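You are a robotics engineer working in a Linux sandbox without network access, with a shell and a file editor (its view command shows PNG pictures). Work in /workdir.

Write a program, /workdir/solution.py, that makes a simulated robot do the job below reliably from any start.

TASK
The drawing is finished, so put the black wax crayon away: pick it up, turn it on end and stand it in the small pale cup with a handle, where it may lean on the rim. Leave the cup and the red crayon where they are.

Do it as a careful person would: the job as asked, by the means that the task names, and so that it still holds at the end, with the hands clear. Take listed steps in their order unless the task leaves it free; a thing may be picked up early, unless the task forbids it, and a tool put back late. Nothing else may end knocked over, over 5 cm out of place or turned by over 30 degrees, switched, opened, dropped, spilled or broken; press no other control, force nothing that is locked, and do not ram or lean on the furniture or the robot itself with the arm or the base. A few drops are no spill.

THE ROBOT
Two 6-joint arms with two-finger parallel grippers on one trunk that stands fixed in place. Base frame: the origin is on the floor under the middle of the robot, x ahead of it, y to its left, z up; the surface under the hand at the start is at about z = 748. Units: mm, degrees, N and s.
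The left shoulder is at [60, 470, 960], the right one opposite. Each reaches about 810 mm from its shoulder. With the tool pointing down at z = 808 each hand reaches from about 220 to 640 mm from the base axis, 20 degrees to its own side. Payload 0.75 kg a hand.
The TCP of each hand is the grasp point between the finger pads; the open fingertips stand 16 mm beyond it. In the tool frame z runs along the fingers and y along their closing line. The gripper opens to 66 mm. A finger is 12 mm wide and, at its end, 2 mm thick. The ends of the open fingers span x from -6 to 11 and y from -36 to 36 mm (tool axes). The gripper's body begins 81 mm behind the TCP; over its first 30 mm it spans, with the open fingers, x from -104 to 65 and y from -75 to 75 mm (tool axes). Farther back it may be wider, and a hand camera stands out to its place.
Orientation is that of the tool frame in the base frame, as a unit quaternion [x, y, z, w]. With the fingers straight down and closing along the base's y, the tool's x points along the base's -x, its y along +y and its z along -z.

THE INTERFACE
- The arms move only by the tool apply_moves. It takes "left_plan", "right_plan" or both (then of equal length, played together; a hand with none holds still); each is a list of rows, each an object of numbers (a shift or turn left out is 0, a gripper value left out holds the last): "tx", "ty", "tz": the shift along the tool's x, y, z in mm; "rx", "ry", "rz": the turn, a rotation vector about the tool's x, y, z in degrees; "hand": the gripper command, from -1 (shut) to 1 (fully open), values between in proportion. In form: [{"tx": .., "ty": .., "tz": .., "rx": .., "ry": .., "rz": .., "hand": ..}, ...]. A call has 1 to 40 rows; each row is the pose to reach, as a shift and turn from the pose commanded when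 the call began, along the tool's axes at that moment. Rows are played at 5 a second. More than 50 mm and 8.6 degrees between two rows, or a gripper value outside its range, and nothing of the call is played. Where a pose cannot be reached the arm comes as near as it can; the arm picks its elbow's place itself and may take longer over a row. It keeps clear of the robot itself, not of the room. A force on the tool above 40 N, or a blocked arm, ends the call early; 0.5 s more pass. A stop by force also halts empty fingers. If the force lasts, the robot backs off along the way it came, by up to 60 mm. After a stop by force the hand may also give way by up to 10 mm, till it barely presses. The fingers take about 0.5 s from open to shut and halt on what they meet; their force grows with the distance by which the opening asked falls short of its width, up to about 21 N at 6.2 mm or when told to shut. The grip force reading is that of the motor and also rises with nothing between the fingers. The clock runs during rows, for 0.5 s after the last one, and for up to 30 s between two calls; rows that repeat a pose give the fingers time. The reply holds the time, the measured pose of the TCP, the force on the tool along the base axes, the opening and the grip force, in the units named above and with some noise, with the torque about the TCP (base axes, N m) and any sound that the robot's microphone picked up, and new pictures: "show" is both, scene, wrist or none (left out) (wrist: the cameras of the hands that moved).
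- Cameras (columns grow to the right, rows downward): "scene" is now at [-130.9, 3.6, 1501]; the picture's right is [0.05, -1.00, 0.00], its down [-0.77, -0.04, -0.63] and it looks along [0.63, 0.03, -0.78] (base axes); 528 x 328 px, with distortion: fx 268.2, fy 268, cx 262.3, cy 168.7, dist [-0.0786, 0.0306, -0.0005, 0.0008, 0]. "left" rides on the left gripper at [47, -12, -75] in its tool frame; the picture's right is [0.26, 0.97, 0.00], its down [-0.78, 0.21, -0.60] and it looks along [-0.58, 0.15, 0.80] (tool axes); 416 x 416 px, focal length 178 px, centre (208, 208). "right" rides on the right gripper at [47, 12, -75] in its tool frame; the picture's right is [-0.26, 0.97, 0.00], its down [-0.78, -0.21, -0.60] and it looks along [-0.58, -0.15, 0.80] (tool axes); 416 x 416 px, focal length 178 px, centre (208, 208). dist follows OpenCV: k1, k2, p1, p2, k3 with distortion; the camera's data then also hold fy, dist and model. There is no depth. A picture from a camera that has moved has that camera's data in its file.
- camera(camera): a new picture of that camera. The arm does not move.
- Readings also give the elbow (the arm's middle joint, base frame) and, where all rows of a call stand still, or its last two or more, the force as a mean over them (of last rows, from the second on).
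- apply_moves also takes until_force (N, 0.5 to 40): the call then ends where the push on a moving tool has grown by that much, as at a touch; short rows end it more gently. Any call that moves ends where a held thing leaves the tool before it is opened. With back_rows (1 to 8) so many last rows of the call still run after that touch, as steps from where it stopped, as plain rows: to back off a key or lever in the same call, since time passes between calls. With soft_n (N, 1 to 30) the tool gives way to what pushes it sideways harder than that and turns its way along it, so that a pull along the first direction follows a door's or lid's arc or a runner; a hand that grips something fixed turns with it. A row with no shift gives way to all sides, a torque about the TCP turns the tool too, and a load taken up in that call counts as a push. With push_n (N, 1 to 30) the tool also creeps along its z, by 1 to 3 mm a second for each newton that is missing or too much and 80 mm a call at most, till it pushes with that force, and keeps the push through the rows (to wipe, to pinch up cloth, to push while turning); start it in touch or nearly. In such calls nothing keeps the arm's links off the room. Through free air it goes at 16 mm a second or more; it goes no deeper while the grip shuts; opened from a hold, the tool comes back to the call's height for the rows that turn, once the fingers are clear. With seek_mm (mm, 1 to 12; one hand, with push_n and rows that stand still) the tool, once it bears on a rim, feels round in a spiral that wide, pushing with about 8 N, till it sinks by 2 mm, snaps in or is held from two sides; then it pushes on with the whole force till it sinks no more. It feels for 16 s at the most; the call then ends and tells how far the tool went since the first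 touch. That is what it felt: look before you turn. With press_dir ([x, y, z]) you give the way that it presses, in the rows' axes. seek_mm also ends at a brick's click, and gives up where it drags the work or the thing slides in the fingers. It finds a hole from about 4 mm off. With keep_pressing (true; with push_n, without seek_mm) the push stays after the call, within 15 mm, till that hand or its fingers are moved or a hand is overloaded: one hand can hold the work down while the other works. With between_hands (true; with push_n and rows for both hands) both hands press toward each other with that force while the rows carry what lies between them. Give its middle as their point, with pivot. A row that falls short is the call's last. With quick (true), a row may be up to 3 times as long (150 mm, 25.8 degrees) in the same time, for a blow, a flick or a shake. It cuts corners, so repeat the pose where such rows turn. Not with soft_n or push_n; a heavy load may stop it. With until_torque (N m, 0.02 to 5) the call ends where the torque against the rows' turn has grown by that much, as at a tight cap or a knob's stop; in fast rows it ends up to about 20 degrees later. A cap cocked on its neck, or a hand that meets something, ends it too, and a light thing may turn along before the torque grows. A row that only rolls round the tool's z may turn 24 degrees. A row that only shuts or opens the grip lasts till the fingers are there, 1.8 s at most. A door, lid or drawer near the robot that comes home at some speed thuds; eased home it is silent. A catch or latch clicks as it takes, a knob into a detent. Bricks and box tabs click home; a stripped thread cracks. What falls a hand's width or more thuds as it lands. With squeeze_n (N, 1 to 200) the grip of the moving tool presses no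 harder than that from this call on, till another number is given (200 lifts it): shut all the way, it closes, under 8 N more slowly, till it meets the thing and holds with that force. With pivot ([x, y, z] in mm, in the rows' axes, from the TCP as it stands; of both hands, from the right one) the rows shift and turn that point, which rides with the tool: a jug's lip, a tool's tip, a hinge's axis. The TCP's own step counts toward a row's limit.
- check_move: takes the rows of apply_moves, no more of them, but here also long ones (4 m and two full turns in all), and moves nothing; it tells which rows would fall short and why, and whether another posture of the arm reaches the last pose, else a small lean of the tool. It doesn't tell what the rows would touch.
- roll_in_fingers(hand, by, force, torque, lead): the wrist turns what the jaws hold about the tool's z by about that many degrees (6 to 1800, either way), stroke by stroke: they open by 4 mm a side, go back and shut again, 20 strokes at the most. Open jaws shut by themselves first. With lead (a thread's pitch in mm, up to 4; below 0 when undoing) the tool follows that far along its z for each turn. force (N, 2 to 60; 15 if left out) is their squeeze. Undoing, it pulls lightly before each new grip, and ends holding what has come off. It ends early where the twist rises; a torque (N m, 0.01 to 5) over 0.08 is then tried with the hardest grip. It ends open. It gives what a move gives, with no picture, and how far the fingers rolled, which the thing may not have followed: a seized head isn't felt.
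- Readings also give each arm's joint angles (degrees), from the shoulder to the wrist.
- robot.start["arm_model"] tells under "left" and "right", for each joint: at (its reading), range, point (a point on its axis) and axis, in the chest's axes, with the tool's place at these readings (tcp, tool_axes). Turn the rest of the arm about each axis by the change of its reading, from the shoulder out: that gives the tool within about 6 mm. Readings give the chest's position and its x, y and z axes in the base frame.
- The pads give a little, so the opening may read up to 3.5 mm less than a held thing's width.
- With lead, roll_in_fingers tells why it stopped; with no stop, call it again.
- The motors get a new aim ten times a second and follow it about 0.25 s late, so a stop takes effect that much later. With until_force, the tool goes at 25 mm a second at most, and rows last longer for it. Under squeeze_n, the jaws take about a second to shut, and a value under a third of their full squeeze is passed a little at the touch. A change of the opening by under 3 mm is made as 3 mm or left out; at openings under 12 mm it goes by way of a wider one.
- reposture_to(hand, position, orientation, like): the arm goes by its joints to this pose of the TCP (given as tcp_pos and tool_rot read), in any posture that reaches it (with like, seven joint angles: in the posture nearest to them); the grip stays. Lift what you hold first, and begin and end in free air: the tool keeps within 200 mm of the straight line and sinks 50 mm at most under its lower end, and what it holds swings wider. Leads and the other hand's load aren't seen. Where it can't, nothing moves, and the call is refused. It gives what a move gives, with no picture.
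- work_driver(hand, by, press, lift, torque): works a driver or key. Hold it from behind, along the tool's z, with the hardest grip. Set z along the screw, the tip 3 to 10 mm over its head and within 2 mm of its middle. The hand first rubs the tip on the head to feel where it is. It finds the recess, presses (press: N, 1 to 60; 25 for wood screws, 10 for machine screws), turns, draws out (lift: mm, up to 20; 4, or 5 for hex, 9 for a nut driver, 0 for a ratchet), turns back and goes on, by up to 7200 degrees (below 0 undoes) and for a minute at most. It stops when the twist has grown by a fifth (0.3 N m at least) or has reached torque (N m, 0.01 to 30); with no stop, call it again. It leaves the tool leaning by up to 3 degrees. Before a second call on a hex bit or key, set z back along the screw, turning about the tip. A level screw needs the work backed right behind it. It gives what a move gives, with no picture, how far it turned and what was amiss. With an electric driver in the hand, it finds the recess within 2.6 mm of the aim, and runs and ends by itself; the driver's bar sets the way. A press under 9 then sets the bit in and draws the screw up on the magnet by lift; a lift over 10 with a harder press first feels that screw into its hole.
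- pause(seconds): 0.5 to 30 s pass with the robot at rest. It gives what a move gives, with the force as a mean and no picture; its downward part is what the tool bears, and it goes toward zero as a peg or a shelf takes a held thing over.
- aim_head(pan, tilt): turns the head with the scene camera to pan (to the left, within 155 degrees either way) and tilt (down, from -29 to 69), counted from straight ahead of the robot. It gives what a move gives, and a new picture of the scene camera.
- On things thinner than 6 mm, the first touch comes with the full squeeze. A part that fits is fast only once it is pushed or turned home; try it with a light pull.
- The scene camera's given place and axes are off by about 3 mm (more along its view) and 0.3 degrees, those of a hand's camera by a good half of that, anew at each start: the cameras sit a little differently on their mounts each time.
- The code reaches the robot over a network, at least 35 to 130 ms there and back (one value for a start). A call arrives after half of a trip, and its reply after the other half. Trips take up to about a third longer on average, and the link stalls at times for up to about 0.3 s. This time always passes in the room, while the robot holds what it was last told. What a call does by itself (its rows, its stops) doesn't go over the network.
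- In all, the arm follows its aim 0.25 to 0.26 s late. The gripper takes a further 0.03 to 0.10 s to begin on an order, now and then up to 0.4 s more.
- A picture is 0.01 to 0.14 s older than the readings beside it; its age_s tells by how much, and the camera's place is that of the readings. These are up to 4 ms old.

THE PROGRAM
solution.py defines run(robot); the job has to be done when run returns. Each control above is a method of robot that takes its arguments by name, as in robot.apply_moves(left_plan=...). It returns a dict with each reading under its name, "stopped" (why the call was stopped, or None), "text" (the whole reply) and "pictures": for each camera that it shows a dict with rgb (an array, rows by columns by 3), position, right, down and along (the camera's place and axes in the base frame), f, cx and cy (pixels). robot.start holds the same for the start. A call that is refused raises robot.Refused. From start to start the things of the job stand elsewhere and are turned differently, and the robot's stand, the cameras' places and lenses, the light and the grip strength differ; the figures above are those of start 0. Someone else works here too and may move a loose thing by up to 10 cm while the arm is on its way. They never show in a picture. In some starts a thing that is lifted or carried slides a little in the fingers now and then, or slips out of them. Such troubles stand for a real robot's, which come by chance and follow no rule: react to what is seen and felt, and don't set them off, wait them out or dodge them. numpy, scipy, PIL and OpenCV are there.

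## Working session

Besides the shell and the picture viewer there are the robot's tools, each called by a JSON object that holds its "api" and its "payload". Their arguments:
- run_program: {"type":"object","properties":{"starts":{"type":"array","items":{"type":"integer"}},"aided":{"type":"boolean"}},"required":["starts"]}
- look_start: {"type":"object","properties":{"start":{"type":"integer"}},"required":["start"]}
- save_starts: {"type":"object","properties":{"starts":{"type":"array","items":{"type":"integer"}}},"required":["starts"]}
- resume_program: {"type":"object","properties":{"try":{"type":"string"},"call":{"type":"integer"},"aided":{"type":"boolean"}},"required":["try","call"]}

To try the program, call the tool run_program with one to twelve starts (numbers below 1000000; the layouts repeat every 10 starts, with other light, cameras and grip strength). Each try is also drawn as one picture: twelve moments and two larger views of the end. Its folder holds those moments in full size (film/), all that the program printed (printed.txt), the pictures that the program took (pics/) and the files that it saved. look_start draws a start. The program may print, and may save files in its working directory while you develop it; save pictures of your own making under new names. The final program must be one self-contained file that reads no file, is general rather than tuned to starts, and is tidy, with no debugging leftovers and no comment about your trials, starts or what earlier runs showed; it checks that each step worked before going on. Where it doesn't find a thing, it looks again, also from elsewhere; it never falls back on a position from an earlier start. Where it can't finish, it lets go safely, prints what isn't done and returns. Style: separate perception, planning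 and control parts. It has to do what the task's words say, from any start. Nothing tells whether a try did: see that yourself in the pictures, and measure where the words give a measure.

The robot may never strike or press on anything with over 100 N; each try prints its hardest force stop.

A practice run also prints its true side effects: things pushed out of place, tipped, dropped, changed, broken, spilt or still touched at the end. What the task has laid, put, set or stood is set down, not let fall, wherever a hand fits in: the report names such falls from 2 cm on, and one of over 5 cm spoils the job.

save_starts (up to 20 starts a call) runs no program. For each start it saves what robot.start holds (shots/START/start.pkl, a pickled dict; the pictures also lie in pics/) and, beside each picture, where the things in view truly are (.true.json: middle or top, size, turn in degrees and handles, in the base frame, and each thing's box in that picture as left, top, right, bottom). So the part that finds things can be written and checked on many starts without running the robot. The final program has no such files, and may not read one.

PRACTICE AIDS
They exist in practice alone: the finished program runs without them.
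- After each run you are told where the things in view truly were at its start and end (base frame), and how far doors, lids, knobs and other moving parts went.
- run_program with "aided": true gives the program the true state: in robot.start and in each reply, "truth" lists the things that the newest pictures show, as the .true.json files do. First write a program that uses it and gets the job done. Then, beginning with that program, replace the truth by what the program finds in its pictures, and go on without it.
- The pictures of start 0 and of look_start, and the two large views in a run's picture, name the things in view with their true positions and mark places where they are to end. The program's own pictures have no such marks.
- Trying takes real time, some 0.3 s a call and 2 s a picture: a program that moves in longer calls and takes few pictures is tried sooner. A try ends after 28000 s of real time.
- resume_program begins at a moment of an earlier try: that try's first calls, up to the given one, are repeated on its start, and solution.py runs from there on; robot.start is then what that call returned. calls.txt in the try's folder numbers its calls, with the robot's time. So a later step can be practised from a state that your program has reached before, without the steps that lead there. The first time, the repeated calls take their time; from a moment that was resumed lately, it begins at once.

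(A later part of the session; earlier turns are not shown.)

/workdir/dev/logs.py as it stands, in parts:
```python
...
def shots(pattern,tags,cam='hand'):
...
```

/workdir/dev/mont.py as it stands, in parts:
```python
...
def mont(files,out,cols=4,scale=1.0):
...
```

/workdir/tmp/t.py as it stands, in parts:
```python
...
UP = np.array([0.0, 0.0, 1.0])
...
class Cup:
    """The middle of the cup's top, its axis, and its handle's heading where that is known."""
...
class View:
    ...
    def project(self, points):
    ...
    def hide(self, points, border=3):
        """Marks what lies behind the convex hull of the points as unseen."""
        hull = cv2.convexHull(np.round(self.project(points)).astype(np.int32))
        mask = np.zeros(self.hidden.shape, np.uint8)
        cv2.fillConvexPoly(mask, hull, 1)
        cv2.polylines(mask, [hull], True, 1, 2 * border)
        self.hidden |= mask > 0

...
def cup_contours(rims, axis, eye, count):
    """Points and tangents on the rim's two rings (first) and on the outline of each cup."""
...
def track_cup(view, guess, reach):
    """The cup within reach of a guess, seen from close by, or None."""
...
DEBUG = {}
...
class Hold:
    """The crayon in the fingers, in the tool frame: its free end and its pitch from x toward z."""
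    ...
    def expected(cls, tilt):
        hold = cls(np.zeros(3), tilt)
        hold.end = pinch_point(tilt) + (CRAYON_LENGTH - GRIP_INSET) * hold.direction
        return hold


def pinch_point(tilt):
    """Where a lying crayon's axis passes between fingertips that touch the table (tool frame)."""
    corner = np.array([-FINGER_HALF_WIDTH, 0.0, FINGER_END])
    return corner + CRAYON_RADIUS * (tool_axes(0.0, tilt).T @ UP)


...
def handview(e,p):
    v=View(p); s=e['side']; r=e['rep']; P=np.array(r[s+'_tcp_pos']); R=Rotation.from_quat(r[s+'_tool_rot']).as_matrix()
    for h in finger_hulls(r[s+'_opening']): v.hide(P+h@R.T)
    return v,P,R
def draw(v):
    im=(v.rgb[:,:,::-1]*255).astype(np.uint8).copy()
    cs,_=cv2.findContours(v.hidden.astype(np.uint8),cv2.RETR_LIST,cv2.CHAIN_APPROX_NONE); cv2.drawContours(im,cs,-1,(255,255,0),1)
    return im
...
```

```bash
cd /workdir; cat dev/p2_plan.py; cat dev/stub.py; cat dev/e3.py
```

```text
# ------------------------------------------------------------------ planning

GRIP_INSET = 14.0           # crayon left sticking out behind the pinch
PICK_OPENING = 36.0
LOOK_HEIGHT = 85.0          # of the look at the crayon, over the grasp
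CARRY_Z = TABLE_Z + 150.0
TRAVEL_Z = TABLE_Z + 170.0
SAFE_X = 600.0              # flowers stand farther out


def tool_axes(heading, tilt):
    """Axes of a tool whose x lies over heading and whose fingers swing by tilt toward it."""
    ahead = level(heading)
    sin, cos = np.sin(np.radians(tilt))[..., None], np.cos(np.radians(tilt))[..., None]
    x, z = cos * ahead + sin * UP, sin * ahead - cos * UP
    return np.stack([x, np.cross(z, x), z], -1)


@dataclass
class Pose:
    """A pose of the TCP with the fingers' closing line level."""
    position: np.ndarray
    heading: float
    tilt: float

    @property
    def axes(self):
        return tool_axes(self.heading, self.tilt)

    def shifted(self, shift):
        return replace(self, position=self.position + shift)

    def at_height(self, z):
        return self.shifted(UP * (z - self.position[2]))

    def as_row(self):
        return np.r_[self.position, self.heading, self.tilt]


def sample_path(poses, step=30.0, turn=6.5):
    """Rows (x, y, z, heading, tilt) along straight legs through the poses."""
    keys = [pose.as_row() for pose in poses]
    rows = [keys[0]]
    for start, end in zip(keys, keys[1:]):
        change = end - start
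        count = int(np.ceil(max(np.linalg.norm(change[:3]) / step, np.hypot(*change[3:]) / turn, 1)))
        rows += [start + change * (i + 1) / count for i in range(count)]
    return np.array(rows)


class Kinematics:
    """Closed-form inverse kinematics of an arm, with the elbow up and the wrist bent down."""

    def __init__(self, model, chest):
        points = np.array(model["point"])
        upper_arm = points[3] - points[1]
        self.shoulder = points[1] + chest
        self.upper = np.linalg.norm(upper_arm)
        self.fore = np.linalg.norm(points[5] - points[3])
        self.hand = np.linalg.norm(model["tcp"] - points[5])
        outward = np.cross(model["axis"][1], UP)
        self.kink = np.degrees(np.arctan2(upper_arm @ outward, upper_arm[2])) - model["at"][1]
        self.limits = np.delete(np.array(model["range"], float), 2, axis=0)
        self.limits[2, 0] = self.kink + 14.0    # short of full stretch
        self.limits[4, 0] = 6.0                 # short of a straight wrist

    def solve(self, positions, axes):
        """Joint angles, wrist points and elbow points for a series of tool poses."""
        tool_x, tool_z = axes[..., 0], axes[..., 2]
        wrist = positions - self.hand * tool_z
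        span = wrist - self.shoulder
        length = np.linalg.norm(span, axis=-1)
        swing = heading_of(span)
        bend = np.arccos(np.clip((length ** 2 - self.upper ** 2 - self.fore ** 2)
                                 / (2 * self.upper * self.fore), -1, 1))
        lift = np.arccos(span[:, 2] / length) - np.arctan2(
            self.fore * np.sin(bend), self.upper + self.fore * np.cos(bend))
        elbow = self.shoulder + self.upper * (np.sin(lift)[:, None] * level(swing) + np.cos(lift)[:, None] * UP)
        forearm = unit(wrist - elbow)
        side = level(swing + 90.0)
        pitch = np.arccos(np.clip((forearm * tool_z).sum(-1), -1, 1))
        roll = np.arctan2((tool_z * side).sum(-1), (tool_z * np.cross(side, forearm)).sum(-1))
        hinge = unit(np.cross(forearm, tool_z) + 1e-9 * side)
        spin = np.arctan2((tool_x * hinge).sum(-1), (tool_x * np.cross(hinge, tool_z)).sum(-1))
        joints = np.c_[swing, np.degrees(lift) - self.kink, np.degrees(bend) + self.kink,
                       np.degrees(np.c_[roll, pitch, spin])]
        return joints, wrist, elbow

    def margin(self, joints):
        """Degrees left to the nearest joint limit; negative where a joint would have to jump."""
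        if len(joints) > 1 and np.abs(np.diff(joints, axis=0)).max() > 30.0:
            return -90.0
        return min((joints - self.limits[:, 0]).min(), (self.limits[:, 1] - joints).min())


def hand_outline(opening):
    """Points on the fingers (first) and on the gripper's body, in the tool frame."""
    half = opening / 2
    fingers = [(x, side * y, z)
               for z, xs, y in ((FINGER_END, (-6, 6), half + 2), (0, (-6, 11), half + 6),
                                (-25, (-10, 16), half + 16), (-55, (-16, 24), half + 32))
               for x in xs for side in (-1, 1)]
    body = [(x, y, z) for x in np.linspace(-104, 65, 6) for y in np.linspace(-75, 75, 5) for z in (-81, -111)]
    camera = [(x, y, -62) for x in (35, 60) for y in (-24, 24)]
    return np.array(fingers, float), np.array(body + camera, float)


def box_distance(sideways, upward):
    """Distance to a solid, from how far a point lies beyond its side and over its top."""
    return np.hypot(np.maximum(sideways, 0), np.maximum(upward, 0)) + np.minimum(np.maximum(sideways, upward), 0)


def segment_distance(points, start, end):
    along = np.clip((points - start) @ (end - start) / np.sum((end - start) ** 2), 0, 1)
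    return np.linalg.norm(points - start - along[..., None] * (end - start), axis=-1)


class Planner:
    """Chooses poses and paths for one arm among the things of a layout."""

    def __init__(self, kinematics, layout):
        self.kinematics, self.layout = kinematics, layout

    def cup_distance(self, points):
        cup = self.layout.cup
        over = points[..., 2] - (TABLE_Z + CUP_HEIGHT)
        flat = points[..., :2]
        beside = np.linalg.norm(flat - cup.rim[:2], axis=-1) - CUP_RADIUS
        if cup.handle is None:
            by_handle = beside + CUP_RADIUS - CUP_HANDLE_REACH
        else:
            handle_end = cup.rim + (CUP_HANDLE_REACH - 8) * level(cup.handle)
            by_handle = segment_distance(flat, cup.rim[:2], handle_end[:2]) - 10
        return box_distance(np.minimum(beside, by_handle), over)

    def room(self, rows, opening, at_cup=False):
        """The joint margin along the rows, and the least clearance of hand and forearm."""
        positions, axes = rows[:, :3], tool_axes(rows[:, 3], rows[:, 4])
        joints, wrist, elbow = self.kinematics.solve(positions, axes)
        fingers, body = (positions[:, None] + np.einsum("nij,kj->nki", axes, points)
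                         for points in hand_outline(opening))
        links = np.stack([wrist + share * (end - wrist) for end, share in
                          ((positions, 0.25), (elbow, 0.0), (elbow, 0.25), (elbow, 0.5))], 1)
        gaps = []
        for points, radius in ((fingers, -8.0), (body, 0.0), (links, 50.0)):
            near = [box_distance(points[..., 0] - DECK_FRONT_X, points[..., 2] - DECK_TOP_Z)]
            if points is not fingers:
                near += [points[..., 2] - TABLE_Z, SAFE_X + 50.0 - points[..., 0]]
            if points is not fingers or not at_cup:
                near.append(self.cup_distance(points))
            near += [segment_distance(points, *other.ends) - CRAYON_RADIUS for other in self.layout.others]
            gaps.append(min(gap.min() for gap in near) - radius)
        return self.kinematics.margin(joints), min(gaps)

    def strain(self, poses, opening, at_cup=False):
        """A cost for going through the poses that grows as room runs out; inf where there is none."""
        margin, gap = self.room(sample_path(poses), opening, at_cup)
        if margin < 2.0 or gap < 8.0:
            return np.inf
        return (max(0.0, 20.0 - margin) / 6.0) ** 2 + (max(0.0, 32.0 - gap) / 8.0) ** 2

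    def grasps(self, crayon):
        """Feasible ways to pinch a lying crayon, as (cost, pose), the best first."""
        found = []
        for way in (0.0, 180.0):
            for tilt, tilt_cost in ((28.0, 0.0), (22.0, 1.0), (15.0, 4.0), (6.0, 9.0)):
                for skew in (0.0, -8.0, 8.0):
                    pose = grasp_pose(crayon, crayon.heading + way + skew, tilt)
                    cost = self.strain([look_pose(pose), pose.shifted(30 * UP), pose], PICK_OPENING)
                    found.append((cost + tilt_cost + abs(skew) / 3, pose))
        return sorted((item for item in found if np.isfinite(item[0])), key=lambda item: item[0])

    def insertions(self, hold):
        """Feasible poses with the held crayon's lower end on the cup's floor, the best first."""
        rim = self.layout.cup.rim
        found = []
        for heading in heading_of(self.kinematics.shoulder - rim) + np.arange(-120.0, 121.0, 10.0):
            for lean, lean_cost in ((15.0, 0.0), (8.0, 1.5), (22.0, 1.5)):
                pose = insertion_pose(rim, hold, heading, hold.pitch - 90.0 + lean)
                over = pose.shifted((CUP_HEIGHT + 10) * UP)
                cost = self.strain([survey_pose(pose), over, pose], 2 * CRAYON_RADIUS + 14, at_cup=True)
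                found.append((cost + lean_cost, pose))
        return sorted((item for item in found if np.isfinite(item[0])), key=lambda item: item[0])

    def route(self, start, goal, height, opening):
        """Poses from start to goal that cross the table no lower than height, or None."""
        first = start.at_height(max(start.position[2], height))
        routes = []
        for turns in (0.0, -360.0, 360.0):
            end = replace(goal, heading=start.heading + wrap(goal.heading - start.heading) + turns)
            last = end.at_height(max(end.position[2], height))
            if abs(end.heading - start.heading) > 400.0:
                continue
            for tilt in (None, 0.0, 15.0, -15.0):
                middle = [] if tilt is None else [
                    Pose(first.position + share * (last.position - first.position), heading, tilt)
                    for share, heading in ((0.3, first.heading), (0.7, last.heading))]
                routes.append([first, *middle, last, end])
        costs = [self.strain(poses[:-1], opening) + len(sample_path(poses)) / 10.0 for poses in routes]
        return routes[int(np.argmin(costs))] if np.isfinite(min(costs)) else None


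@dataclass
class Hold:
    """The crayon in the fingers, in the tool frame: its free end and its pitch from x toward z."""
    end: np.ndarray
    pitch: float

    @property
    def direction(self):
        return np.array([np.cos(np.radians(self.pitch)), 0.0, np.sin(np.radians(self.pitch))])

    @classmethod
    def expected(cls, tilt):
        hold = cls(np.zeros(3), tilt)
        hold.end = pinch_point(tilt) + (CRAYON_LENGTH - GRIP_INSET) * hold.direction
        return hold


def pinch_point(tilt):
    """Where a lying crayon's axis passes between fingertips that touch the table (tool frame)."""
    corner = np.array([-FINGER_HALF_WIDTH, 0.0, FINGER_END])
    return corner + CRAYON_RADIUS * (tool_axes(0.0, tilt).T @ UP)


def grasp_pose(crayon, heading, tilt):
    """The pose that pinches a lying crayon near its rear end, as seen along the heading."""
    ahead = level(crayon.heading) * np.sign(level(crayon.heading) @ level(heading))
    pinch = crayon.centre - (CRAYON_LENGTH / 2 - GRIP_INSET) * ahead
    return Pose(pinch - tool_axes(heading, tilt) @ pinch_point(tilt), heading, tilt)


def look_pose(grasp):
    return grasp.shifted(LOOK_HEIGHT * UP - 15.0 * level(grasp.heading))


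def insertion_pose(rim, hold, heading, tilt):
    """The pose in which the held crayon stands on the cup's floor, clear of the wall."""
    axes = tool_axes(heading, tilt)
    depth = CUP_HEIGHT - CUP_FLOOR
    down = axes @ hold.direction
    foot = rim - depth * UP + 0.35 * depth * (down + UP * -down[2]) / -down[2]
    return Pose(foot - axes @ hold.end, heading, tilt)


def survey_pose(insertion):
    """A pose short of the cup, from which the hand's camera sees all of it."""
    return insertion.shifted((CUP_HEIGHT + 12) * UP + 65.0 * level(insertion.heading))


@dataclass
class Crayon:
    centre: np.ndarray
    heading: float
    @property
    def ends(self):
        half = level(self.heading) * CRAYON_LENGTH / 2
        return self.centre - half, self.centre + half
@dataclass
class Cup:
    rim: np.ndarray
    handle: float = None
@dataclass
class Layout:
    cup: Cup
    crayon: Crayon
    others: list
def truth_layout(things):
    cr=[t for t in things if t['name']=='wax crayon']
    top=[t for t in things if t['name']=='espresso cup' and 'top' in t][0]
    cs=[Crayon(np.array(t['centre']),t['yaw']-90.) for t in cr]
    return Layout(Cup(np.array([*top['top'][:2],806.]),top['yaw']),cs[0],cs[1:])
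import pickle
np.set_printoptions(precision=1,suppress=True,linewidth=200)
LOG=[]
TXT=open('trace.txt','w')
def note(*a): print(*a,file=TXT,flush=True)
W={}
class Arm:
    def __init__(s,robot,side):
        s.robot,s.side,s.reply=robot,side,robot.start
        s.kin=Kinematics(robot.start['arm_model'][side],np.array(robot.start['chest position']))
        s.cp,s.cR=s.position,s.axes
        s.pose=Pose(s.position,float(heading_of(s.axes[:,0])),0.)
    @property
    def position(s): return np.array(s.reply[s.side+'_tcp_pos'])
    @property
    def axes(s): return Rotation.from_quat(s.reply[s.side+'_tool_rot']).as_matrix()
    def follow(s,poses,tag='',opening=None,settle=1,step=30.,**kw):
        rows=sample_path([s.pose]+poses,step)[1:]
        rows=np.r_[rows,rows[-1:].repeat(settle,0)]
        for i in range(0,len(rows),22):
            part=rows[i:i+22]; A=tool_axes(part[:,3],part[:,4])
            t=(part[:,:3]-s.cp)@s.cR; r=Rotation.from_matrix(s.cR.T@A).as_rotvec(degrees=True)
            plan=[dict(zip(('tx','ty','tz','rx','ry','rz'),map(float,v))) for v in np.c_[t,r]]
            if opening is not None:
                for row in plan: row['hand']=2*opening/FULL_OPENING-1
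            s.reply=s.robot.apply_moves(**{s.side+'_plan':plan},**(kw if i+22>=len(rows) else {}))
            s.cp,s.cR=part[-1,:3],A[-1]
            if s.reply['stopped']: print('STOP',s.reply['stopped']); s.cp,s.cR=s.position,s.axes; break
        s.pose=replace(poses[-1],position=s.cp)
        rep=s.reply
        LOG.append(dict(tag=tag,side=s.side,rep=dict(rep)))
        LOG[-1]['cmd']=s.pose.as_row(); s.see(); note(tag,rep['time_s'],s.pose.as_row(),'err',s.position-s.cp,np.degrees(Rotation.from_matrix(s.axes@s.cR.T).as_rotvec()),'F',rep[s.side+'_wrist_force'],'q',rep[s.side+'_joint angles'],rep[s.side+'_opening'],rep[s.side+'_grasp_force'],[l for l in rep['text'].split('\n') if 'sound' in l or 'heard' in l])
    def see(s):
        for t in s.reply.get('truth') or []:
            if t['name']=='espresso cup' and 'top' in t: W['cup']=Cup(np.array([*t['top'][:2],806.]),t['yaw'])
            if t['name']=='wax crayon':
                c=Crayon(np.array(t['centre']),t['yaw']-90.)
                if abs(t['yaw']+170)<1.5 and t['tilt']==0: W['red']=[c]
                else: W['black']=c; W['raw']=t
    def reach(s,pose,tag,**kw):
        s.follow([replace(pose,position=s.cp+pose.position-s.position,heading=s.pose.heading+wrap(pose.heading-s.pose.heading))],tag,**kw)
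def run(robot):
    LOG.append(dict(tag='start',rep=dict(robot.start)))
    try: job(robot)
    finally: pickle.dump(LOG,open('log.pkl','wb'))

def lay(): return Layout(W['cup'],W['black'],W.get('red',[]))
def job(robot):
    arms={s:Arm(robot,s) for s in ('left','right')}
    arms['left'].see()
    for attempt in range(5):
        L=lay(); best=[]
        for s,a in arms.items():
            P=Planner(a.kin,L); g=P.grasps(L.crayon)
            if g:
                ins=P.insertions(Hold.expected(g[0][1].tilt))
                if ins: best.append((g[0][0]+ins[0][0],s,g[0][1],ins[0][1],P))
        if not best: print('no plan'); return
        _,s,g,ins,P=min(best,key=lambda b:b[0])
        a=arms[s]; o=arms['left' if s=='right' else 'right']
        o.follow([o.pose.at_height(max(o.pose.position[2],900)),Pose(np.array([320,o.kin.shoulder[1]*0.92,1000.]),o.pose.heading,0.)],'park')
        a.follow(P.route(a.pose,look_pose(g),TRAVEL_Z,66),'look',show='both',opening=66)
        moved=lambda: np.linalg.norm(W['black'].centre-L.crayon.centre)>3
        if not moved(): a.reach(g.shifted(35*UP),'near',show='both',opening=PICK_OPENING)
        if not moved(): a.reach(g.shifted(12*UP),'nearer',show='both')
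        if moved():
            print('crayon moved',W['black'].centre-L.crayon.centre)
            a.follow([a.pose.at_height(900)],'up',show='both',settle=5); continue
        for k in range(12):
            z=a.position[2]
            a.follow([a.pose.shifted(-3*UP)],'down',settle=0)
            if z-a.position[2]<1.2 and k: break
        a.follow([a.pose],'touch',show='wrist')
        a.follow([a.pose],'shut',opening=0,settle=3)
        a.follow([a.pose.shifted(60*UP)],'lift',show='wrist'); note(W['raw'])
        held=lambda: a.reply[s+'_opening']>5
        if not held():
            print('lost at lift'); a.follow([a.pose.at_height(900)],'up',show='both',settle=5); continue
        for k in range(3):
            cup=W['cup']; P=Planner(a.kin,lay()); ins=P.insertions(Hold.expected(g.tilt))[0][1]
            cm=lambda: np.linalg.norm(W['cup'].rim-cup.rim)>3
            a.follow(P.route(a.pose,survey_pose(ins),CARRY_Z-30,11),'survey',show='both'); note(W['raw'])
            if not cm() and held(): a.reach(ins.shifted(66*UP),'over',show='both')
            if not cm() or not held(): break
            print('cup moved',W['cup'].rim-cup.rim)
        if not held():
            print('lost on the way'); a.follow([a.pose.at_height(950)],'up',show='both',settle=5); continue
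        a.reach(ins.shifted(42*UP),'in1',show='wrist')
        a.reach(ins.shifted(20*UP),'in2',show='wrist')
        a.reach(ins.shifted(4*UP),'in3',show='both'); note(W['raw'])
        a.follow([a.pose],'open',show='wrist',opening=30,settle=3)
        a.follow([a.pose.shifted(-50*a.pose.axes[:,2]+20*UP)],'back',show='both'); print(W['raw'])
        return
```

```bash
cd /workdir; cat dev/t_scene.py dev/t_hand.py dev/t_hand1.py dev/logs.py dev/mont.py dev/t_plan.py; ls runs/004_start1 runs/004_start1/pics; cat runs/004_start1/trace.txt | cut -c1-260; nproc
```

```text
import pickle,json,time,glob,sys
np.set_printoptions(precision=1,suppress=True,linewidth=200)
E1=[];E2=[];S=[]
for s in sorted(int(x.split('/')[1]) for x in glob.glob('shots/*')):
    d=pickle.load(open(f'shots/{s}/start.pkl','rb'))
    T=json.load(open(f'shots/{s%10}/pics/000_scene.true.json'))['things']
    top=[t for t in T if 'top' in t][0]; cr=[t for t in T if t['name']=='wax crayon'][0]
    v=View(d['pictures']['scene']); t0=time.time()
    b,r=find_crayons(v,0.35); cup=find_cup(v)
    b=[crayon_at(p,v.position)[0] for p in b]
    ce=None if cup is None else cup.rim[:2]-top['top'][:2]
    he=None if cup is None or cup.handle is None else round(wrap(cup.handle-top['yaw']))
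    be=[(c.centre[:2]-cr['centre'][:2],round(wrap(2*(c.heading-cr['yaw']+90))/2)) for c in b]
    S.append(DEBUG['find_cup'])
    if ce is not None: E1.append(ce)
    if b: E2.append(be[0][0])
    if len(b)!=1 or len(r)!=1 or ce is None or (he is not None and abs(he)>15) or np.abs(ce).max()>14 or np.abs(be[0][0]).max()>14:
        print(s,'cup',ce,he,np.round(np.array(DEBUG['find_cup'])*100),np.round(np.array(DEBUG['handle'])*100),'black',be,'red',len(r),round(time.time()-t0,2))
print(np.mean(E1,0),np.std(E1,0),np.mean(E2,0),np.std(E2,0)); S=np.array(S)*100; print(np.sort(S[:,0])[:8],np.sort(S[:,1])[-8:])
import sys,time; sys.path.insert(0,'dev')
from logs import *; from mont import mont
np.set_printoptions(precision=1,suppress=True,linewidth=200)
def handview(e,p):
    v=View(p); s=e['side']; r=e['rep']; P=np.array(r[s+'_tcp_pos']); R=Rotation.from_quat(r[s+'_tool_rot']).as_matrix()
    for h in finger_hulls(r[s+'_opening']): v.hide(P+h@R.T)
    return v,P,R
def draw(v):
    im=(v.rgb[:,:,::-1]*255).astype(np.uint8).copy()
    cs,_=cv2.findContours(v.hidden.astype(np.uint8),cv2.RETR_LIST,cv2.CHAIN_APPROX_NONE); cv2.drawContours(im,cs,-1,(255,255,0),1)
    return im
ims=[]
for n,e,p in shots('runs/004_*',['look','near','nearer','touch','lift','survey','over']):
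    v,P,R=handview(e,p)
    if e['tag'] in ('lift','survey','over'):
        tilt=e['cmd'][4] if e['tag']=='lift' else tilt
        h=Hold.expected(tilt); print('L',free_length(v,P+R@pinch_point(tilt),R@h.direction),end=' ')
    else:
        c=crayon_close_by(v)
        t=[t for t in e['rep']['truth'] if t['name']=='wax crayon' and abs(t['yaw']+170)>1]
        if e['tag']=='look': print('\n',n[9:].split(':')[0],end=' ')
        print(None if c is None or not t else np.r_[c.centre-t[0]['centre'],wrap(2*(c.heading-t[0]['yaw']+90))/2].round().astype(int),end=' ')
    if n.startswith(('004_start2:','004_start6:')) and e['tag'] in ('look','touch','lift'): ims.append(draw(v))
mont(ims,'tmp/m.png',3)
import pickle,glob,numpy as np
def shots(pattern,tags,cam='hand'):
    for d in sorted(glob.glob(pattern),key=lambda s:(s.split('_')[0],int(s.split('start')[-1]))):
        try: log=pickle.load(open(d+'/log.pkl','rb'))
        except Exception: continue
        for i,e in enumerate(log):
            if tags is None or e['tag'] in tags:
                c=e.get('side') if cam=='hand' else cam
                p=(e['rep'].get('pictures') or {}).get(c)
                if p is not None: yield d.split('/')[-1]+':%d:'%i+e['tag'],e,p
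import sys, cv2, numpy as np
def mont(files,out,cols=4,scale=1.0):
    ims=[cv2.imread(f) if isinstance(f,str) else f for f in files]
    h=max(i.shape[0] for i in ims); w=max(i.shape[1] for i in ims)
    t=[]
    for f,i in zip(files,ims):
        c=np.zeros((h,w,3),np.uint8); c[:i.shape[0],:i.shape[1]]=i
        if isinstance(f,str): cv2.putText(c,f.split('/')[-1][:-4],(3,h-6),0,0.45,(0,255,0),1)
        t.append(c)
    while len(t)%cols: t.append(np.zeros((h,w,3),np.uint8))
    m=np.vstack([np.hstack(t[r:r+cols]) for r in range(0,len(t),cols)])
    if scale!=1: m=cv2.resize(m,None,fx=scale,fy=scale,interpolation=cv2.INTER_AREA if scale<1 else cv2.INTER_CUBIC)
    cv2.imwrite(out,m)
if __name__=='__main__':
    mont(sys.argv[3:],'/workdir/tmp/m.png',int(sys.argv[1]),float(sys.argv[2]))
import pickle,json,time
np.set_printoptions(precision=1,suppress=True,linewidth=200)
for s in range(10):
    d=pickle.load(open(f'shots/{s}/start.pkl','rb'))
    lay=truth_layout(json.load(open(f'shots/{s}/pics/000_scene.true.json'))['things'])
    for side in ('left','right'):
        t0=time.time()
        k=Kinematics(d['arm_model'][side],np.array(d['chest position']))
        if s==0: print(k.solve(np.array([d[side+'_tcp_pos']]),Rotation.from_quat([d[side+'_tool_rot']]).as_matrix())[0],d[side+'_joint angles'],k.kink,k.upper,k.fore,k.hand)
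        P=Planner(k,lay)
        g=P.grasps(lay.crayon)
        if not g: print(s,side,'no grasp'); continue
        c,gp=g[0]
        ins=P.insertions(Hold.expected(gp.tilt))
        if not ins: print(s,side,'no ins'); continue
        ci,ip=ins[0]
        r=P.route(gp,survey_pose(ip),CARRY_Z-30,11)
        J=lambda p:k.solve(p.position[None],p.axes[None])[0][0]
        print(s,side,round(c,1),gp.as_row(),J(gp),'|',round(ci,1),ip.as_row(),J(ip),None if r is None else (len(r),len(sample_path(r))),round(time.time()-t0,2))
runs/004_start1:
calls.txt
film
film.png
log.pkl
pics
printed.txt
solution.py
trace.txt

runs/004_start1/pics:
000_left.json
000_left.png
000_right.json
000_right.png
000_scene.json
000_scene.png
002_right.json
002_right.png
002_scene.json
002_scene.png
003_right.json
003_right.png
003_scene.json
003_scene.png
004_right.json
004_right.png
004_scene.json
004_scene.png
010_right.json
010_right.png
013_right.json
013_right.png
016_right.json
016_right.png
016_scene.json
016_scene.png
017_right.json
017_right.png
017_scene.json
017_scene.png
018_right.json
018_right.png
019_right.json
019_right.png
020_right.json
020_right.png
020_scene.json
020_scene.png
021_right.json
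021_right.png
022_right.json
022_right.png
022_scene.json
022_scene.png
park 3.6 [ 320.   432.3 1000.   179.9    0. ] err [ 0.   1.  -2.9] [-0.7  0.7  0.1] F [12.3, -2.5, 3.4] q [7.4, -16.4, 0.0, 119.5, 0.8, 77.6, 7.2] 65.9 0.0 []
look 7.1 [ 408.7 -133.5  849.4 -223.    28. ] err [1.9 3.6 7.8] [ 0.3 -0.7  0.2] F [3.7, 2.5, 6.0] q [33.4, 37.3, 0.0, 78.1, 28.4, 73.2, 65.6] 65.9 0.1 []
near 8.3 [ 395.8 -126.9  791.7 -223.    28. ] err [4.2 2.9 7. ] [ 0.4 -0.4  0.1] F [3.5, 1.3, 5.3] q [34.6, 42.3, 0.0, 81.5, 30.4, 65.7, 62.2] 35.8 0.0 []
nearer 9.3 [ 393.6 -126.1  769.4 -223.    28. ] err [4.2 3.6 7.7] [ 0.5 -0.3  0.2] F [3.2, 1.2, 5.1] q [34.9, 44.6, 0.0, 81.9, 31.1, 63.3, 60.8] 35.8 0.0 []
down 10.1 [ 393.6 -126.1  766.4 -223.    28. ] err [3.7 3.6 8.3] [ 0.4 -0.5  0.3] F [4.1, 3.1, 4.4] q [34.9, 44.8, 0.0, 82.0, 31.2, 62.9, 60.5] 35.8 0.1 []
down 10.9 [ 393.6 -126.1  763.4 -223.    28. ] err [3.5 3.  7.7] [ 0.3 -0.3  0.4] F [1.8, 0.5, 4.6] q [34.9, 45.2, 0.0, 82.0, 31.3, 62.7, 60.3] 35.8 0.1 []
down 11.7 [ 393.6 -126.1  760.4 -223.    28. ] err [3.4 3.2 7.8] [ 0.4 -0.2  0.2] F [1.4, 0.2, 6.2] q [34.9, 45.6, 0.0, 82.1, 31.4, 62.4, 60.2] 35.8 0.0 []
down 12.5 [ 393.6 -126.1  757.4 -223.    28. ] err [2.5 2.6 7.8] [ 0.2 -0.   0.3] F [-4.1, -4.2, 7.9] q [34.9, 45.9, 0.0, 82.1, 31.4, 62.3, 60.1] 36.2 0.2 []
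down 13.3 [ 393.6 -126.1  754.4 -223.    28. ] err [ 2.7  2.8 10.8] [ 0.4 -0.1  0.2] F [-0.9, -4.0, 11.4] q [34.8, 45.9, 0.0, 82.1, 31.6, 62.2, 60.0] 36.5 2.1 []
touch 14.3 [ 393.6 -126.1  754.4 -223.    28. ] err [ 2.8  2.8 10.8] [ 0.4 -0.1  0.1] F [-2.8, -4.2, 11.5] q [34.8, 45.9, 0.0, 82.1, 31.6, 62.2, 59.9] 36.8 2.7 []
shut 15.9 [ 393.6 -126.1  754.4 -223.    28. ] err [ 2.7  2.9 10.7] [ 0.5 -0.2  0.1] F [-2.1, -5.2, 12.9] q [34.8, 45.9, 0.0, 82.2, 31.8, 62.0, 59.9] 9.6 32.8 []
lift 17.1 [ 393.6 -126.1  814.4 -223.    28. ] err [ -2.3  -1.7 -12.6] [-0.6  0.9  0.2] F [14.0, 9.4, -7.7] q [34.8, 41.3, 0.0, 82.9, 30.2, 66.6, 63.0] 9.6 32.9 []
{'name': 'wax crayon', 'centre': [370.0, -107.0, 790.0], 'size': [11.0, 83.0, 11.0], 'yaw': 46.0, 'tilt': 3, 'foot_top_z': [785.0, 796.0]}
survey 24.8 [269.3 -13.7 896.7 -70.1 -47. ] err [-1.3 -1.   2.7] [-0.1 -0.5 -0.2] F [-10.0, -10.8, 2.7] q [51.2, 22.1, 0.0, 104.6, 62.5, 44.1, -102.6] 9.6 33.7 []
{'name': 'wax crayon', 'centre': [268.0, -13.0, 867.0], 'size': [11.0, 83.0, 11.0], 'yaw': -159.0, 'tilt': 73, 'foot_top_z': [826.0, 909.0]}
over 26.2 [248.4  48.5 890.1 -70.1 -47. ] err [-1.1 -2.8  0.8] [-0.1 -0.3 -0. ] F [-7.8, -15.2, 2.6] q [58.1, 28.8, 0.0, 95.0, 60.8, 40.8, -94.8] 9.6 33.4 []
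in1 27.2 [248.2  50.2 867.9 -70.1 -47. ] err [ 1.1 -1.   4.7] [ 0.3 -0.7 -0.1] F [1.3, 0.1, 6.0] q [58.1, 31.3, 0.0, 94.9, 64.0, 39.4, -99.0] 9.6 33.1 []
in2 28.1 [246.   48.5 842.1 -70.1 -47. ] err [2.1 0.2 6.4] [ 0.5 -0.8 -0.1] F [3.9, 2.7, 5.1] q [58.2, 33.8, 0.0, 95.9, 68.3, 37.7, -104.4] 9.6 32.8 []
in3 29.1 [245.1  47.2 824.3 -70.1 -47. ] err [2.6 0.8 7.1] [ 0.5 -0.8 -0.2] F [2.7, 1.3, 4.3] q [58.2, 35.8, 0.0, 96.3, 71.3, 36.9, -108.1] 9.6 33.3 []
{'name': 'wax crayon', 'centre': [247.0, 50.0, 799.0], 'size': [11.0, 83.0, 11.0], 'yaw': -159.0, 'tilt': 74, 'foot_top_z': [758.0, 841.0]}
open 31.2 [245.1  47.2 824.3 -70.1 -47. ] err [2.4 1.1 7.3] [ 0.7 -0.8  0.1] F [1.0, 1.8, -0.7] q [58.2, 35.8, 0.0, 96.3, 71.5, 36.9, -108.5] 30.4 0.1 []
back 32.6 [257.5  12.8 878.4 -70.1 -47. ] err [  0.3  -0.3 -12.9] [-1.2  0.1  0.2] F [8.2, 13.5, -7.8] q [54.5, 28.6, 0.0, 100.8, 64.5, 41.3, -102.9] 30.4 0.0 []
2
```

```bash
cd /workdir; python3 dev/mont.py 4 1.0 runs/004_start1/pics/{002,003,010,013,016,017,019,022}_right.png
```

```text
(no output)
```

View /workdir/tmp/m.png

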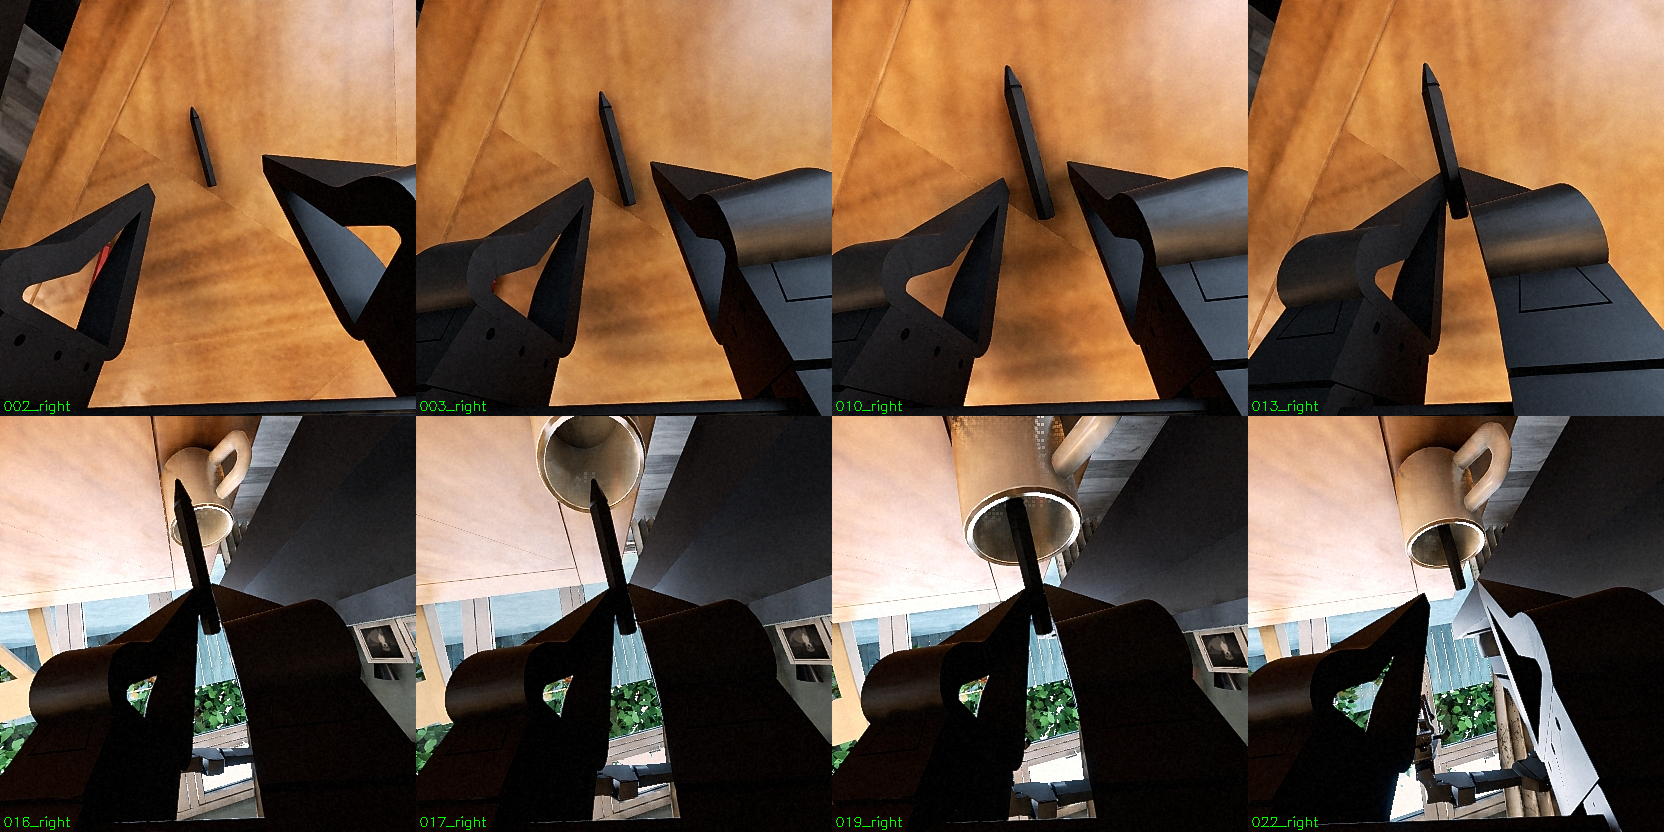

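```bash
cd /workdir; cat > dev/t_cup.py <<'EOF'
ims=[]
pat=sys.argv[1]
last=None
for n,e,p in shots(pat,['lift','survey','over','in1','in2','in3','back']):
    v,P,R=handview(e,p)
    if e['tag']=='lift': tilt=e['cmd'][4]; cup=None; continue
    h=Hold.expected(tilt)
    if e['tag']!='back':
        pin=pinch_point(tilt)
        pts=np.array([pin+d*h.direction+o for d in (-14,72) for o in np.r_[np.eye(3),-np.eye(3)]*6.5])
        v.hide(P+pts@R.T,2)
    T=[t for t in e['rep']['truth'] if 'top' in t]
    if T: true=np.array([*T[0]['top'][:2],806.])
    reach=45 if e['tag']=='survey' else 15
    t0=time.time()
    got=track_cup(v,Cup(true,UP) if cup is None or e['tag']=='survey' else cup,reach)
    d=DEBUG['track']
    print(n[9:],None if got is None else (got.rim-true,np.degrees(got.axis[:2])),np.round(d[:3],2)*100,np.array(d[3])*100,round(time.time()-t0,2))
    im=draw(v)
    if got is not None:
        cup=got
        pts,_=cup_contours(got.rim[None],got.axis,v.position,48)
        for q in v.project(pts[0]): 
            x,y=np.round(q).astype(int)
            if 0<=x<416 and 0<=y<416: im[y,x]=(0,255,0)
    cv2.putText(im,n[9:],(60,236),0,0.45,(0,255,255),1)
    ims.append(im[:240,50:370])
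mont(ims[:36],'tmp/m.png',6)
EOF
cat dev/p0_head.py dev/p1_see.py dev/p2_plan.py dev/t_hand.py dev/t_cup.py > tmp/t.py; python3 tmp/t.py 'runs/004_*'
```

```text
1:13:survey (array([1.2, 0.5, 5.6]), array([-0.2,  1. ])) [67. 54. 44.] [43.9 43.9 43.8 43.8 43.8] 1.5
1:14:over (array([2. , 3.7, 1.9]), array([ 0.1, -3.1])) [73. 63. 53.] [45.1 45.  45.  45.  44.8] 0.47
1:15:in1 (array([1.9, 3.3, 3. ]), array([ 1.4, -2.1])) [89. 66. 57.] [52.1 52.1 52.1 52.1 52.1] 0.55
1:16:in2 (array([2.2, 3.1, 3.5]), array([-0.2, -1.3])) [82. 67. 58.] [51.5 51.5 51.5 51.4 51. ] 0.53
1:17:in3 (array([2.1, 3.7, 2.9]), array([-0.2,  0.1])) [82. 60. 50.] [48.4 48.3 48.2 48.1 48. ] 0.66
1:19:back (array([0.9, 2.1, 3.8]), array([-0.6,  1.3])) [100.  54.  41.] [49.7 49.5 49.5 49.4 49.4] 0.62
2:12:survey (array([ 4.9, -4.5, 11.3]), array([-1.5,  2.5])) [68. 53. 42.] [50.5 50.4 50.4 50.4 50.4] 1.24
2:13:over (array([ 3.9, -5.8,  8.2]), array([0. , 4.6])) [89. 56. 48.] [50.  50.  49.9 49.9 45.3] 0.5
2:14:in1 (array([ 3.8, -5.5,  7.7]), array([0.1, 4.7])) [89. 56. 51.] [50.6 50.6 50.  49.5 47.2] 0.53
2:15:in2 (array([ 3.8, -4. ,  7. ]), array([0.2, 4.4])) [83. 55. 46.] [50.6 50.5 50.2 49.9 49.8] 0.64
2:16:in3 (array([ 3.9, -2.2,  6.3]), array([-1.6,  2.7])) [79. 57. 50.] [52.  52.  51.9 51.7 51.7] 0.65
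2:18:back (array([ 4.4, -4.4,  8.2]), array([-1.5,  3. ])) [100.  50.  40.] [55.9 55.9 55.9 55.8 55.8] 0.49
3:10:survey (array([  0.1, -29.4,  -7.8]), array([6.2, 2.2])) [59. 55. 45.] [42.7 42.7 42.7 42.4 42.3] 1.47
3:11:over (array([  1.7, -26.5,  -4.2]), array([2.7, 3.2])) [73. 62. 56.] [47.6 47.6 47.6 47.5 47.5] 0.48
3:12:in1 (array([  4.2, -26.1,  -6. ]), array([4.7, 2.6])) [74. 64. 59.] [49.2 49.2 49.2 49.1 49.1] 0.45
3:13:in2 (array([  5.8, -24.5,  -3.7]), array([5.4, 1.8])) [77. 65. 58.] [49.2 49.2 49.2 48.4 48.3] 0.55
3:14:in3 (array([  5.8, -23. ,  -2.2]), array([5.3, 1.8])) [79. 64. 59.] [51.9 51.9 51.9 51.9 47.4] 0.47
3:16:back (array([  3.7, -26.6,  -5.7]), array([6.1, 1.7])) [100.  57.  51.] [56.7 56.6 56.6 56.6 56.6] 0.45
4:13:survey (array([12.5,  2.7,  5.1]), array([1.4, 1. ])) [66. 50. 39.] [41.1 41.1 41.1 41.1 41. ] 1.16
4:14:over (array([8.5, 3.5, 2.7]), array([-0.7, -2.2])) [74. 61. 51.] [45.3 45.2 45.2 45.1 44.6] 0.52
4:15:in1 (array([9.1, 1. , 4.8]), array([ 1.8, -1.5])) [89. 63. 57.] [51.2 51.2 51.2 51.2 51.1] 0.53
4:16:in2 (array([10. , -0.3,  4. ]), array([ 0.7, -0.8])) [83. 61. 51.] [50.  50.  50.  50.  49.9] 0.51
4:17:in3 (array([10.4, -1.8,  4.3]), array([ 0.7, -1.1])) [80. 62. 54.] [47.5 47.5 47.4 47.3 47.2] 0.58
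4:19:back (array([11.5,  0.8,  4.4]), array([1.2, 0.9])) [100.  50.  34.] [50.9 50.9 50.7 50.5 50.5] 0.48
5:11:survey (array([ 9.1, -1.9, 12. ]), array([-0.5,  1.5])) [69. 51. 42.] [42.4 42.4 41.8 41.7 41.5] 1.31
5:12:over (array([ 6.3, -3.2,  9.3]), array([0.9, 2.5])) [69. 59. 50.] [39.9 39.8 39.8 39.8 39.7] 0.55
5:13:in1 (array([ 7. , -3.6,  8.4]), array([0.8, 2.8])) [80. 62. 50.] [48.2 48.2 47.8 47.7 41.7] 0.49
5:14:in2 (array([ 8.1, -2.4,  8.5]), array([0.4, 3.5])) [83. 58. 47.] [48.8 48.7 48.6 48.5 43.8] 0.51
5:15:in3 (array([ 8.2, -2.3,  8.8]), array([0.7, 3.3])) [80. 56. 43.] [45.9 45.9 45.4 45.4 44.9] 0.53
5:17:back (array([ 9.1, -1.1, 10. ]), array([-0. ,  0.5])) [100.  52.  44.] [49.9 49.9 49.8 49.8 49.8] 0.43
6:12:survey (array([5.7, 5. , 0. ]), array([2.8, 3.1])) [67. 51. 42.] [44.2 44.2 44.2 44.2 44.2] 1.01
6:13:over (array([2.5, 3.3, 2. ]), array([ 2. , -2.3])) [70. 65. 58.] [45.1 45.1 44.8 44.6 44.6] 0.51
6:14:in1 (array([3.4, 2.8, 1.3]), array([ 1.6, -1.4])) [88. 63. 51.] [51.7 51.6 51.6 51.5 51.5] 0.47
6:15:in2 (array([4.2, 2.2, 1.1]), array([ 1.8, -0.3])) [82. 67. 61.] [54. 54. 54. 54. 54.] 0.51
6:16:in3 (array([5.1, 1.1, 1.3]), array([2.1, 1. ])) [82. 67. 65.] [54.  53.9 53.9 53.9 53.8] 0.52
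6:18:back (array([4.8, 0.8, 2.4]), array([1.4, 1.1])) [100.  59.  45.] [57.1 57.1 57.  57.  57. ] 0.47
7:14:survey (array([3.7, 2.8, 0.8]), array([0.4, 1.3])) [66. 47. 34.] [39. 39. 39. 39. 39.] 1.2
7:15:over (array([0.1, 4.5, 0.5]), array([ 1.2, -3.6])) [67. 55. 47.] [37.9 37.9 37.9 37.6 36.1] 0.49
7:16:in1 (array([0.8, 2.8, 1.3]), array([1.8, 0. ])) [88. 58. 48.] [47.2 47.2 47.2 47.2 44.3] 0.52
7:17:in2 (array([2.1, 2.6, 0.6]), array([1.7, 1. ])) [82. 59. 44.] [48.4 48.4 48.4 48.4 48.4] 0.47
7:18:in3 (array([2.7, 2.1, 0.3]), array([1.4, 2.1])) [84. 65. 60.] [53.8 53.8 53.8 53.8 53.8] 0.47
7:20:back (array([4.2, 2.9, 1. ]), array([1.6, 2.5])) [100.  52.  36.] [51. 51. 51. 51. 51.] 0.46
8:23:survey (array([-22.2,  -5.5, -18.4]), array([0.4, 2.4])) [60. 56. 46.] [41.1 40.9 40.8 40.8 40.4] 1.35
8:24:over (array([-0.3,  1.8, -2.1]), array([-0.7, -3.2])) [57. 62. 51.] [35.8 34.5 31.5 31.5 30.6] 0.61
8:25:in1 (array([ 0.2,  3. , -1.1]), array([-2.1, -2.9])) [57. 62. 56.] [38.1 38.  38.  37.9 37.3] 0.53
8:26:in2 (array([-1. ,  2.3, -2.5]), array([ 0.3, -0. ])) [84. 59. 52.] [49. 49. 49. 49. 49.] 0.57
8:27:in3 (array([-1.8,  2.2, -2.8]), array([-0. , -0.1])) [82. 61. 52.] [52.5 52.5 52.5 52.5 52.5] 0.55
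8:29:back (array([-2.3,  3.4, -3.5]), array([ 0.4, -0.5])) [100.  55.  39.] [52.6 52.6 52.6 52.6 52.6] 0.55
10:19:survey (array([-7.4,  5.9,  4. ]), array([2.6, 0.8])) [56. 53. 45.] [37.5 37.5 34.8 34.7 34.6] 1.25
10:20:over (array([-6.2,  7.7,  3.7]), array([0.3, 2.5])) [46. 57. 51.] [33.7 33.6 33.1 32.8 32.7] 0.42
10:21:in1 (array([-7.2,  7. ,  2.1]), array([ 1. , -1.3])) [71. 64. 57.] [44.1 44.1 44.1 40.5 38.4] 0.54
10:22:in2 (array([-7.3,  6.7,  2.8]), array([ 1., -1.])) [81. 69. 63.] [50.6 50.6 50.6 50.3 44.8] 0.6
10:23:in3 (array([-7.7,  6.8,  2.4]), array([ 1.2, -0.5])) [81. 61. 49.] [47.6 47.5 47.  46.3 46.3] 0.58
10:25:back (array([-7.8,  6.6,  3.3]), array([2.4, 0.8])) [100.  57.  46.] [51.7 51.7 47.5 47.5 47.5] 0.5
11:13:survey (array([-1. , -1.2,  8.7]), array([ 0.6, -0. ])) [62. 59. 51.] [42.9 42.9 42.9 42.9 42.9] 1.1
11:14:over (array([0.9, 4.5, 2.3]), array([ 1.5, -3.2])) [70. 64. 57.] [44.5 44.4 44.4 44.4 44.3] 0.53
11:15:in1 (array([1.1, 4.1, 3.2]), array([ 1.6, -1.9])) [88. 67. 63.] [52.7 52.7 52.7 52.7 52.7] 0.53
11:16:in2 (array([1. , 3.8, 3.5]), array([-0.1,  0.3])) [83. 62. 47.] [46.4 46.4 46.3 46.3 45.8] 0.46
11:17:in3 (array([1.1, 3.3, 3.8]), array([-0.4,  1.3])) [79. 62. 58.] [50.  50.  50.  50.  49.8] 0.53
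11:19:back (array([-0.5,  3.1,  3.9]), array([0.3, 1.8])) [100.  54.  40.] [48.2 48.2 48.2 48.2 48.2] 0.52
12:16:survey (array([ 1.8, -9.1,  8.7]), array([-2.5,  2.9])) [67. 54. 48.] [51. 51. 51. 51. 51.] 1.31
12:17:over (array([ 2.5, -8.8,  7.2]), array([0.4, 4.6])) [86. 63. 56.] [55.1 55.  55.  55.  54.9] 0.59
12:18:in1 (array([ 2.3, -8.8,  6.6]), array([-0.2,  4.9])) [85. 64. 56.] [55.9 55.9 55.8 55.8 50.8] 0.52
12:19:in2 (array([ 2.4, -7. ,  5.6]), array([-1.3,  3.1])) [81. 62. 57.] [55.6 55.5 54.9 54.8 54.8] 0.53
12:20:in3 (array([ 2.7, -5.3,  5.2]), array([-1.9,  2.5])) [79. 58. 49.] [55.8 55.7 55.7 53.9 53.9] 0.55
12:22:back (array([ 2.4, -8. ,  6.9]), array([-1.9,  2.5])) [100.  55.  47.] [61.1 61.1 61.1 61.  60.9] 0.52
```

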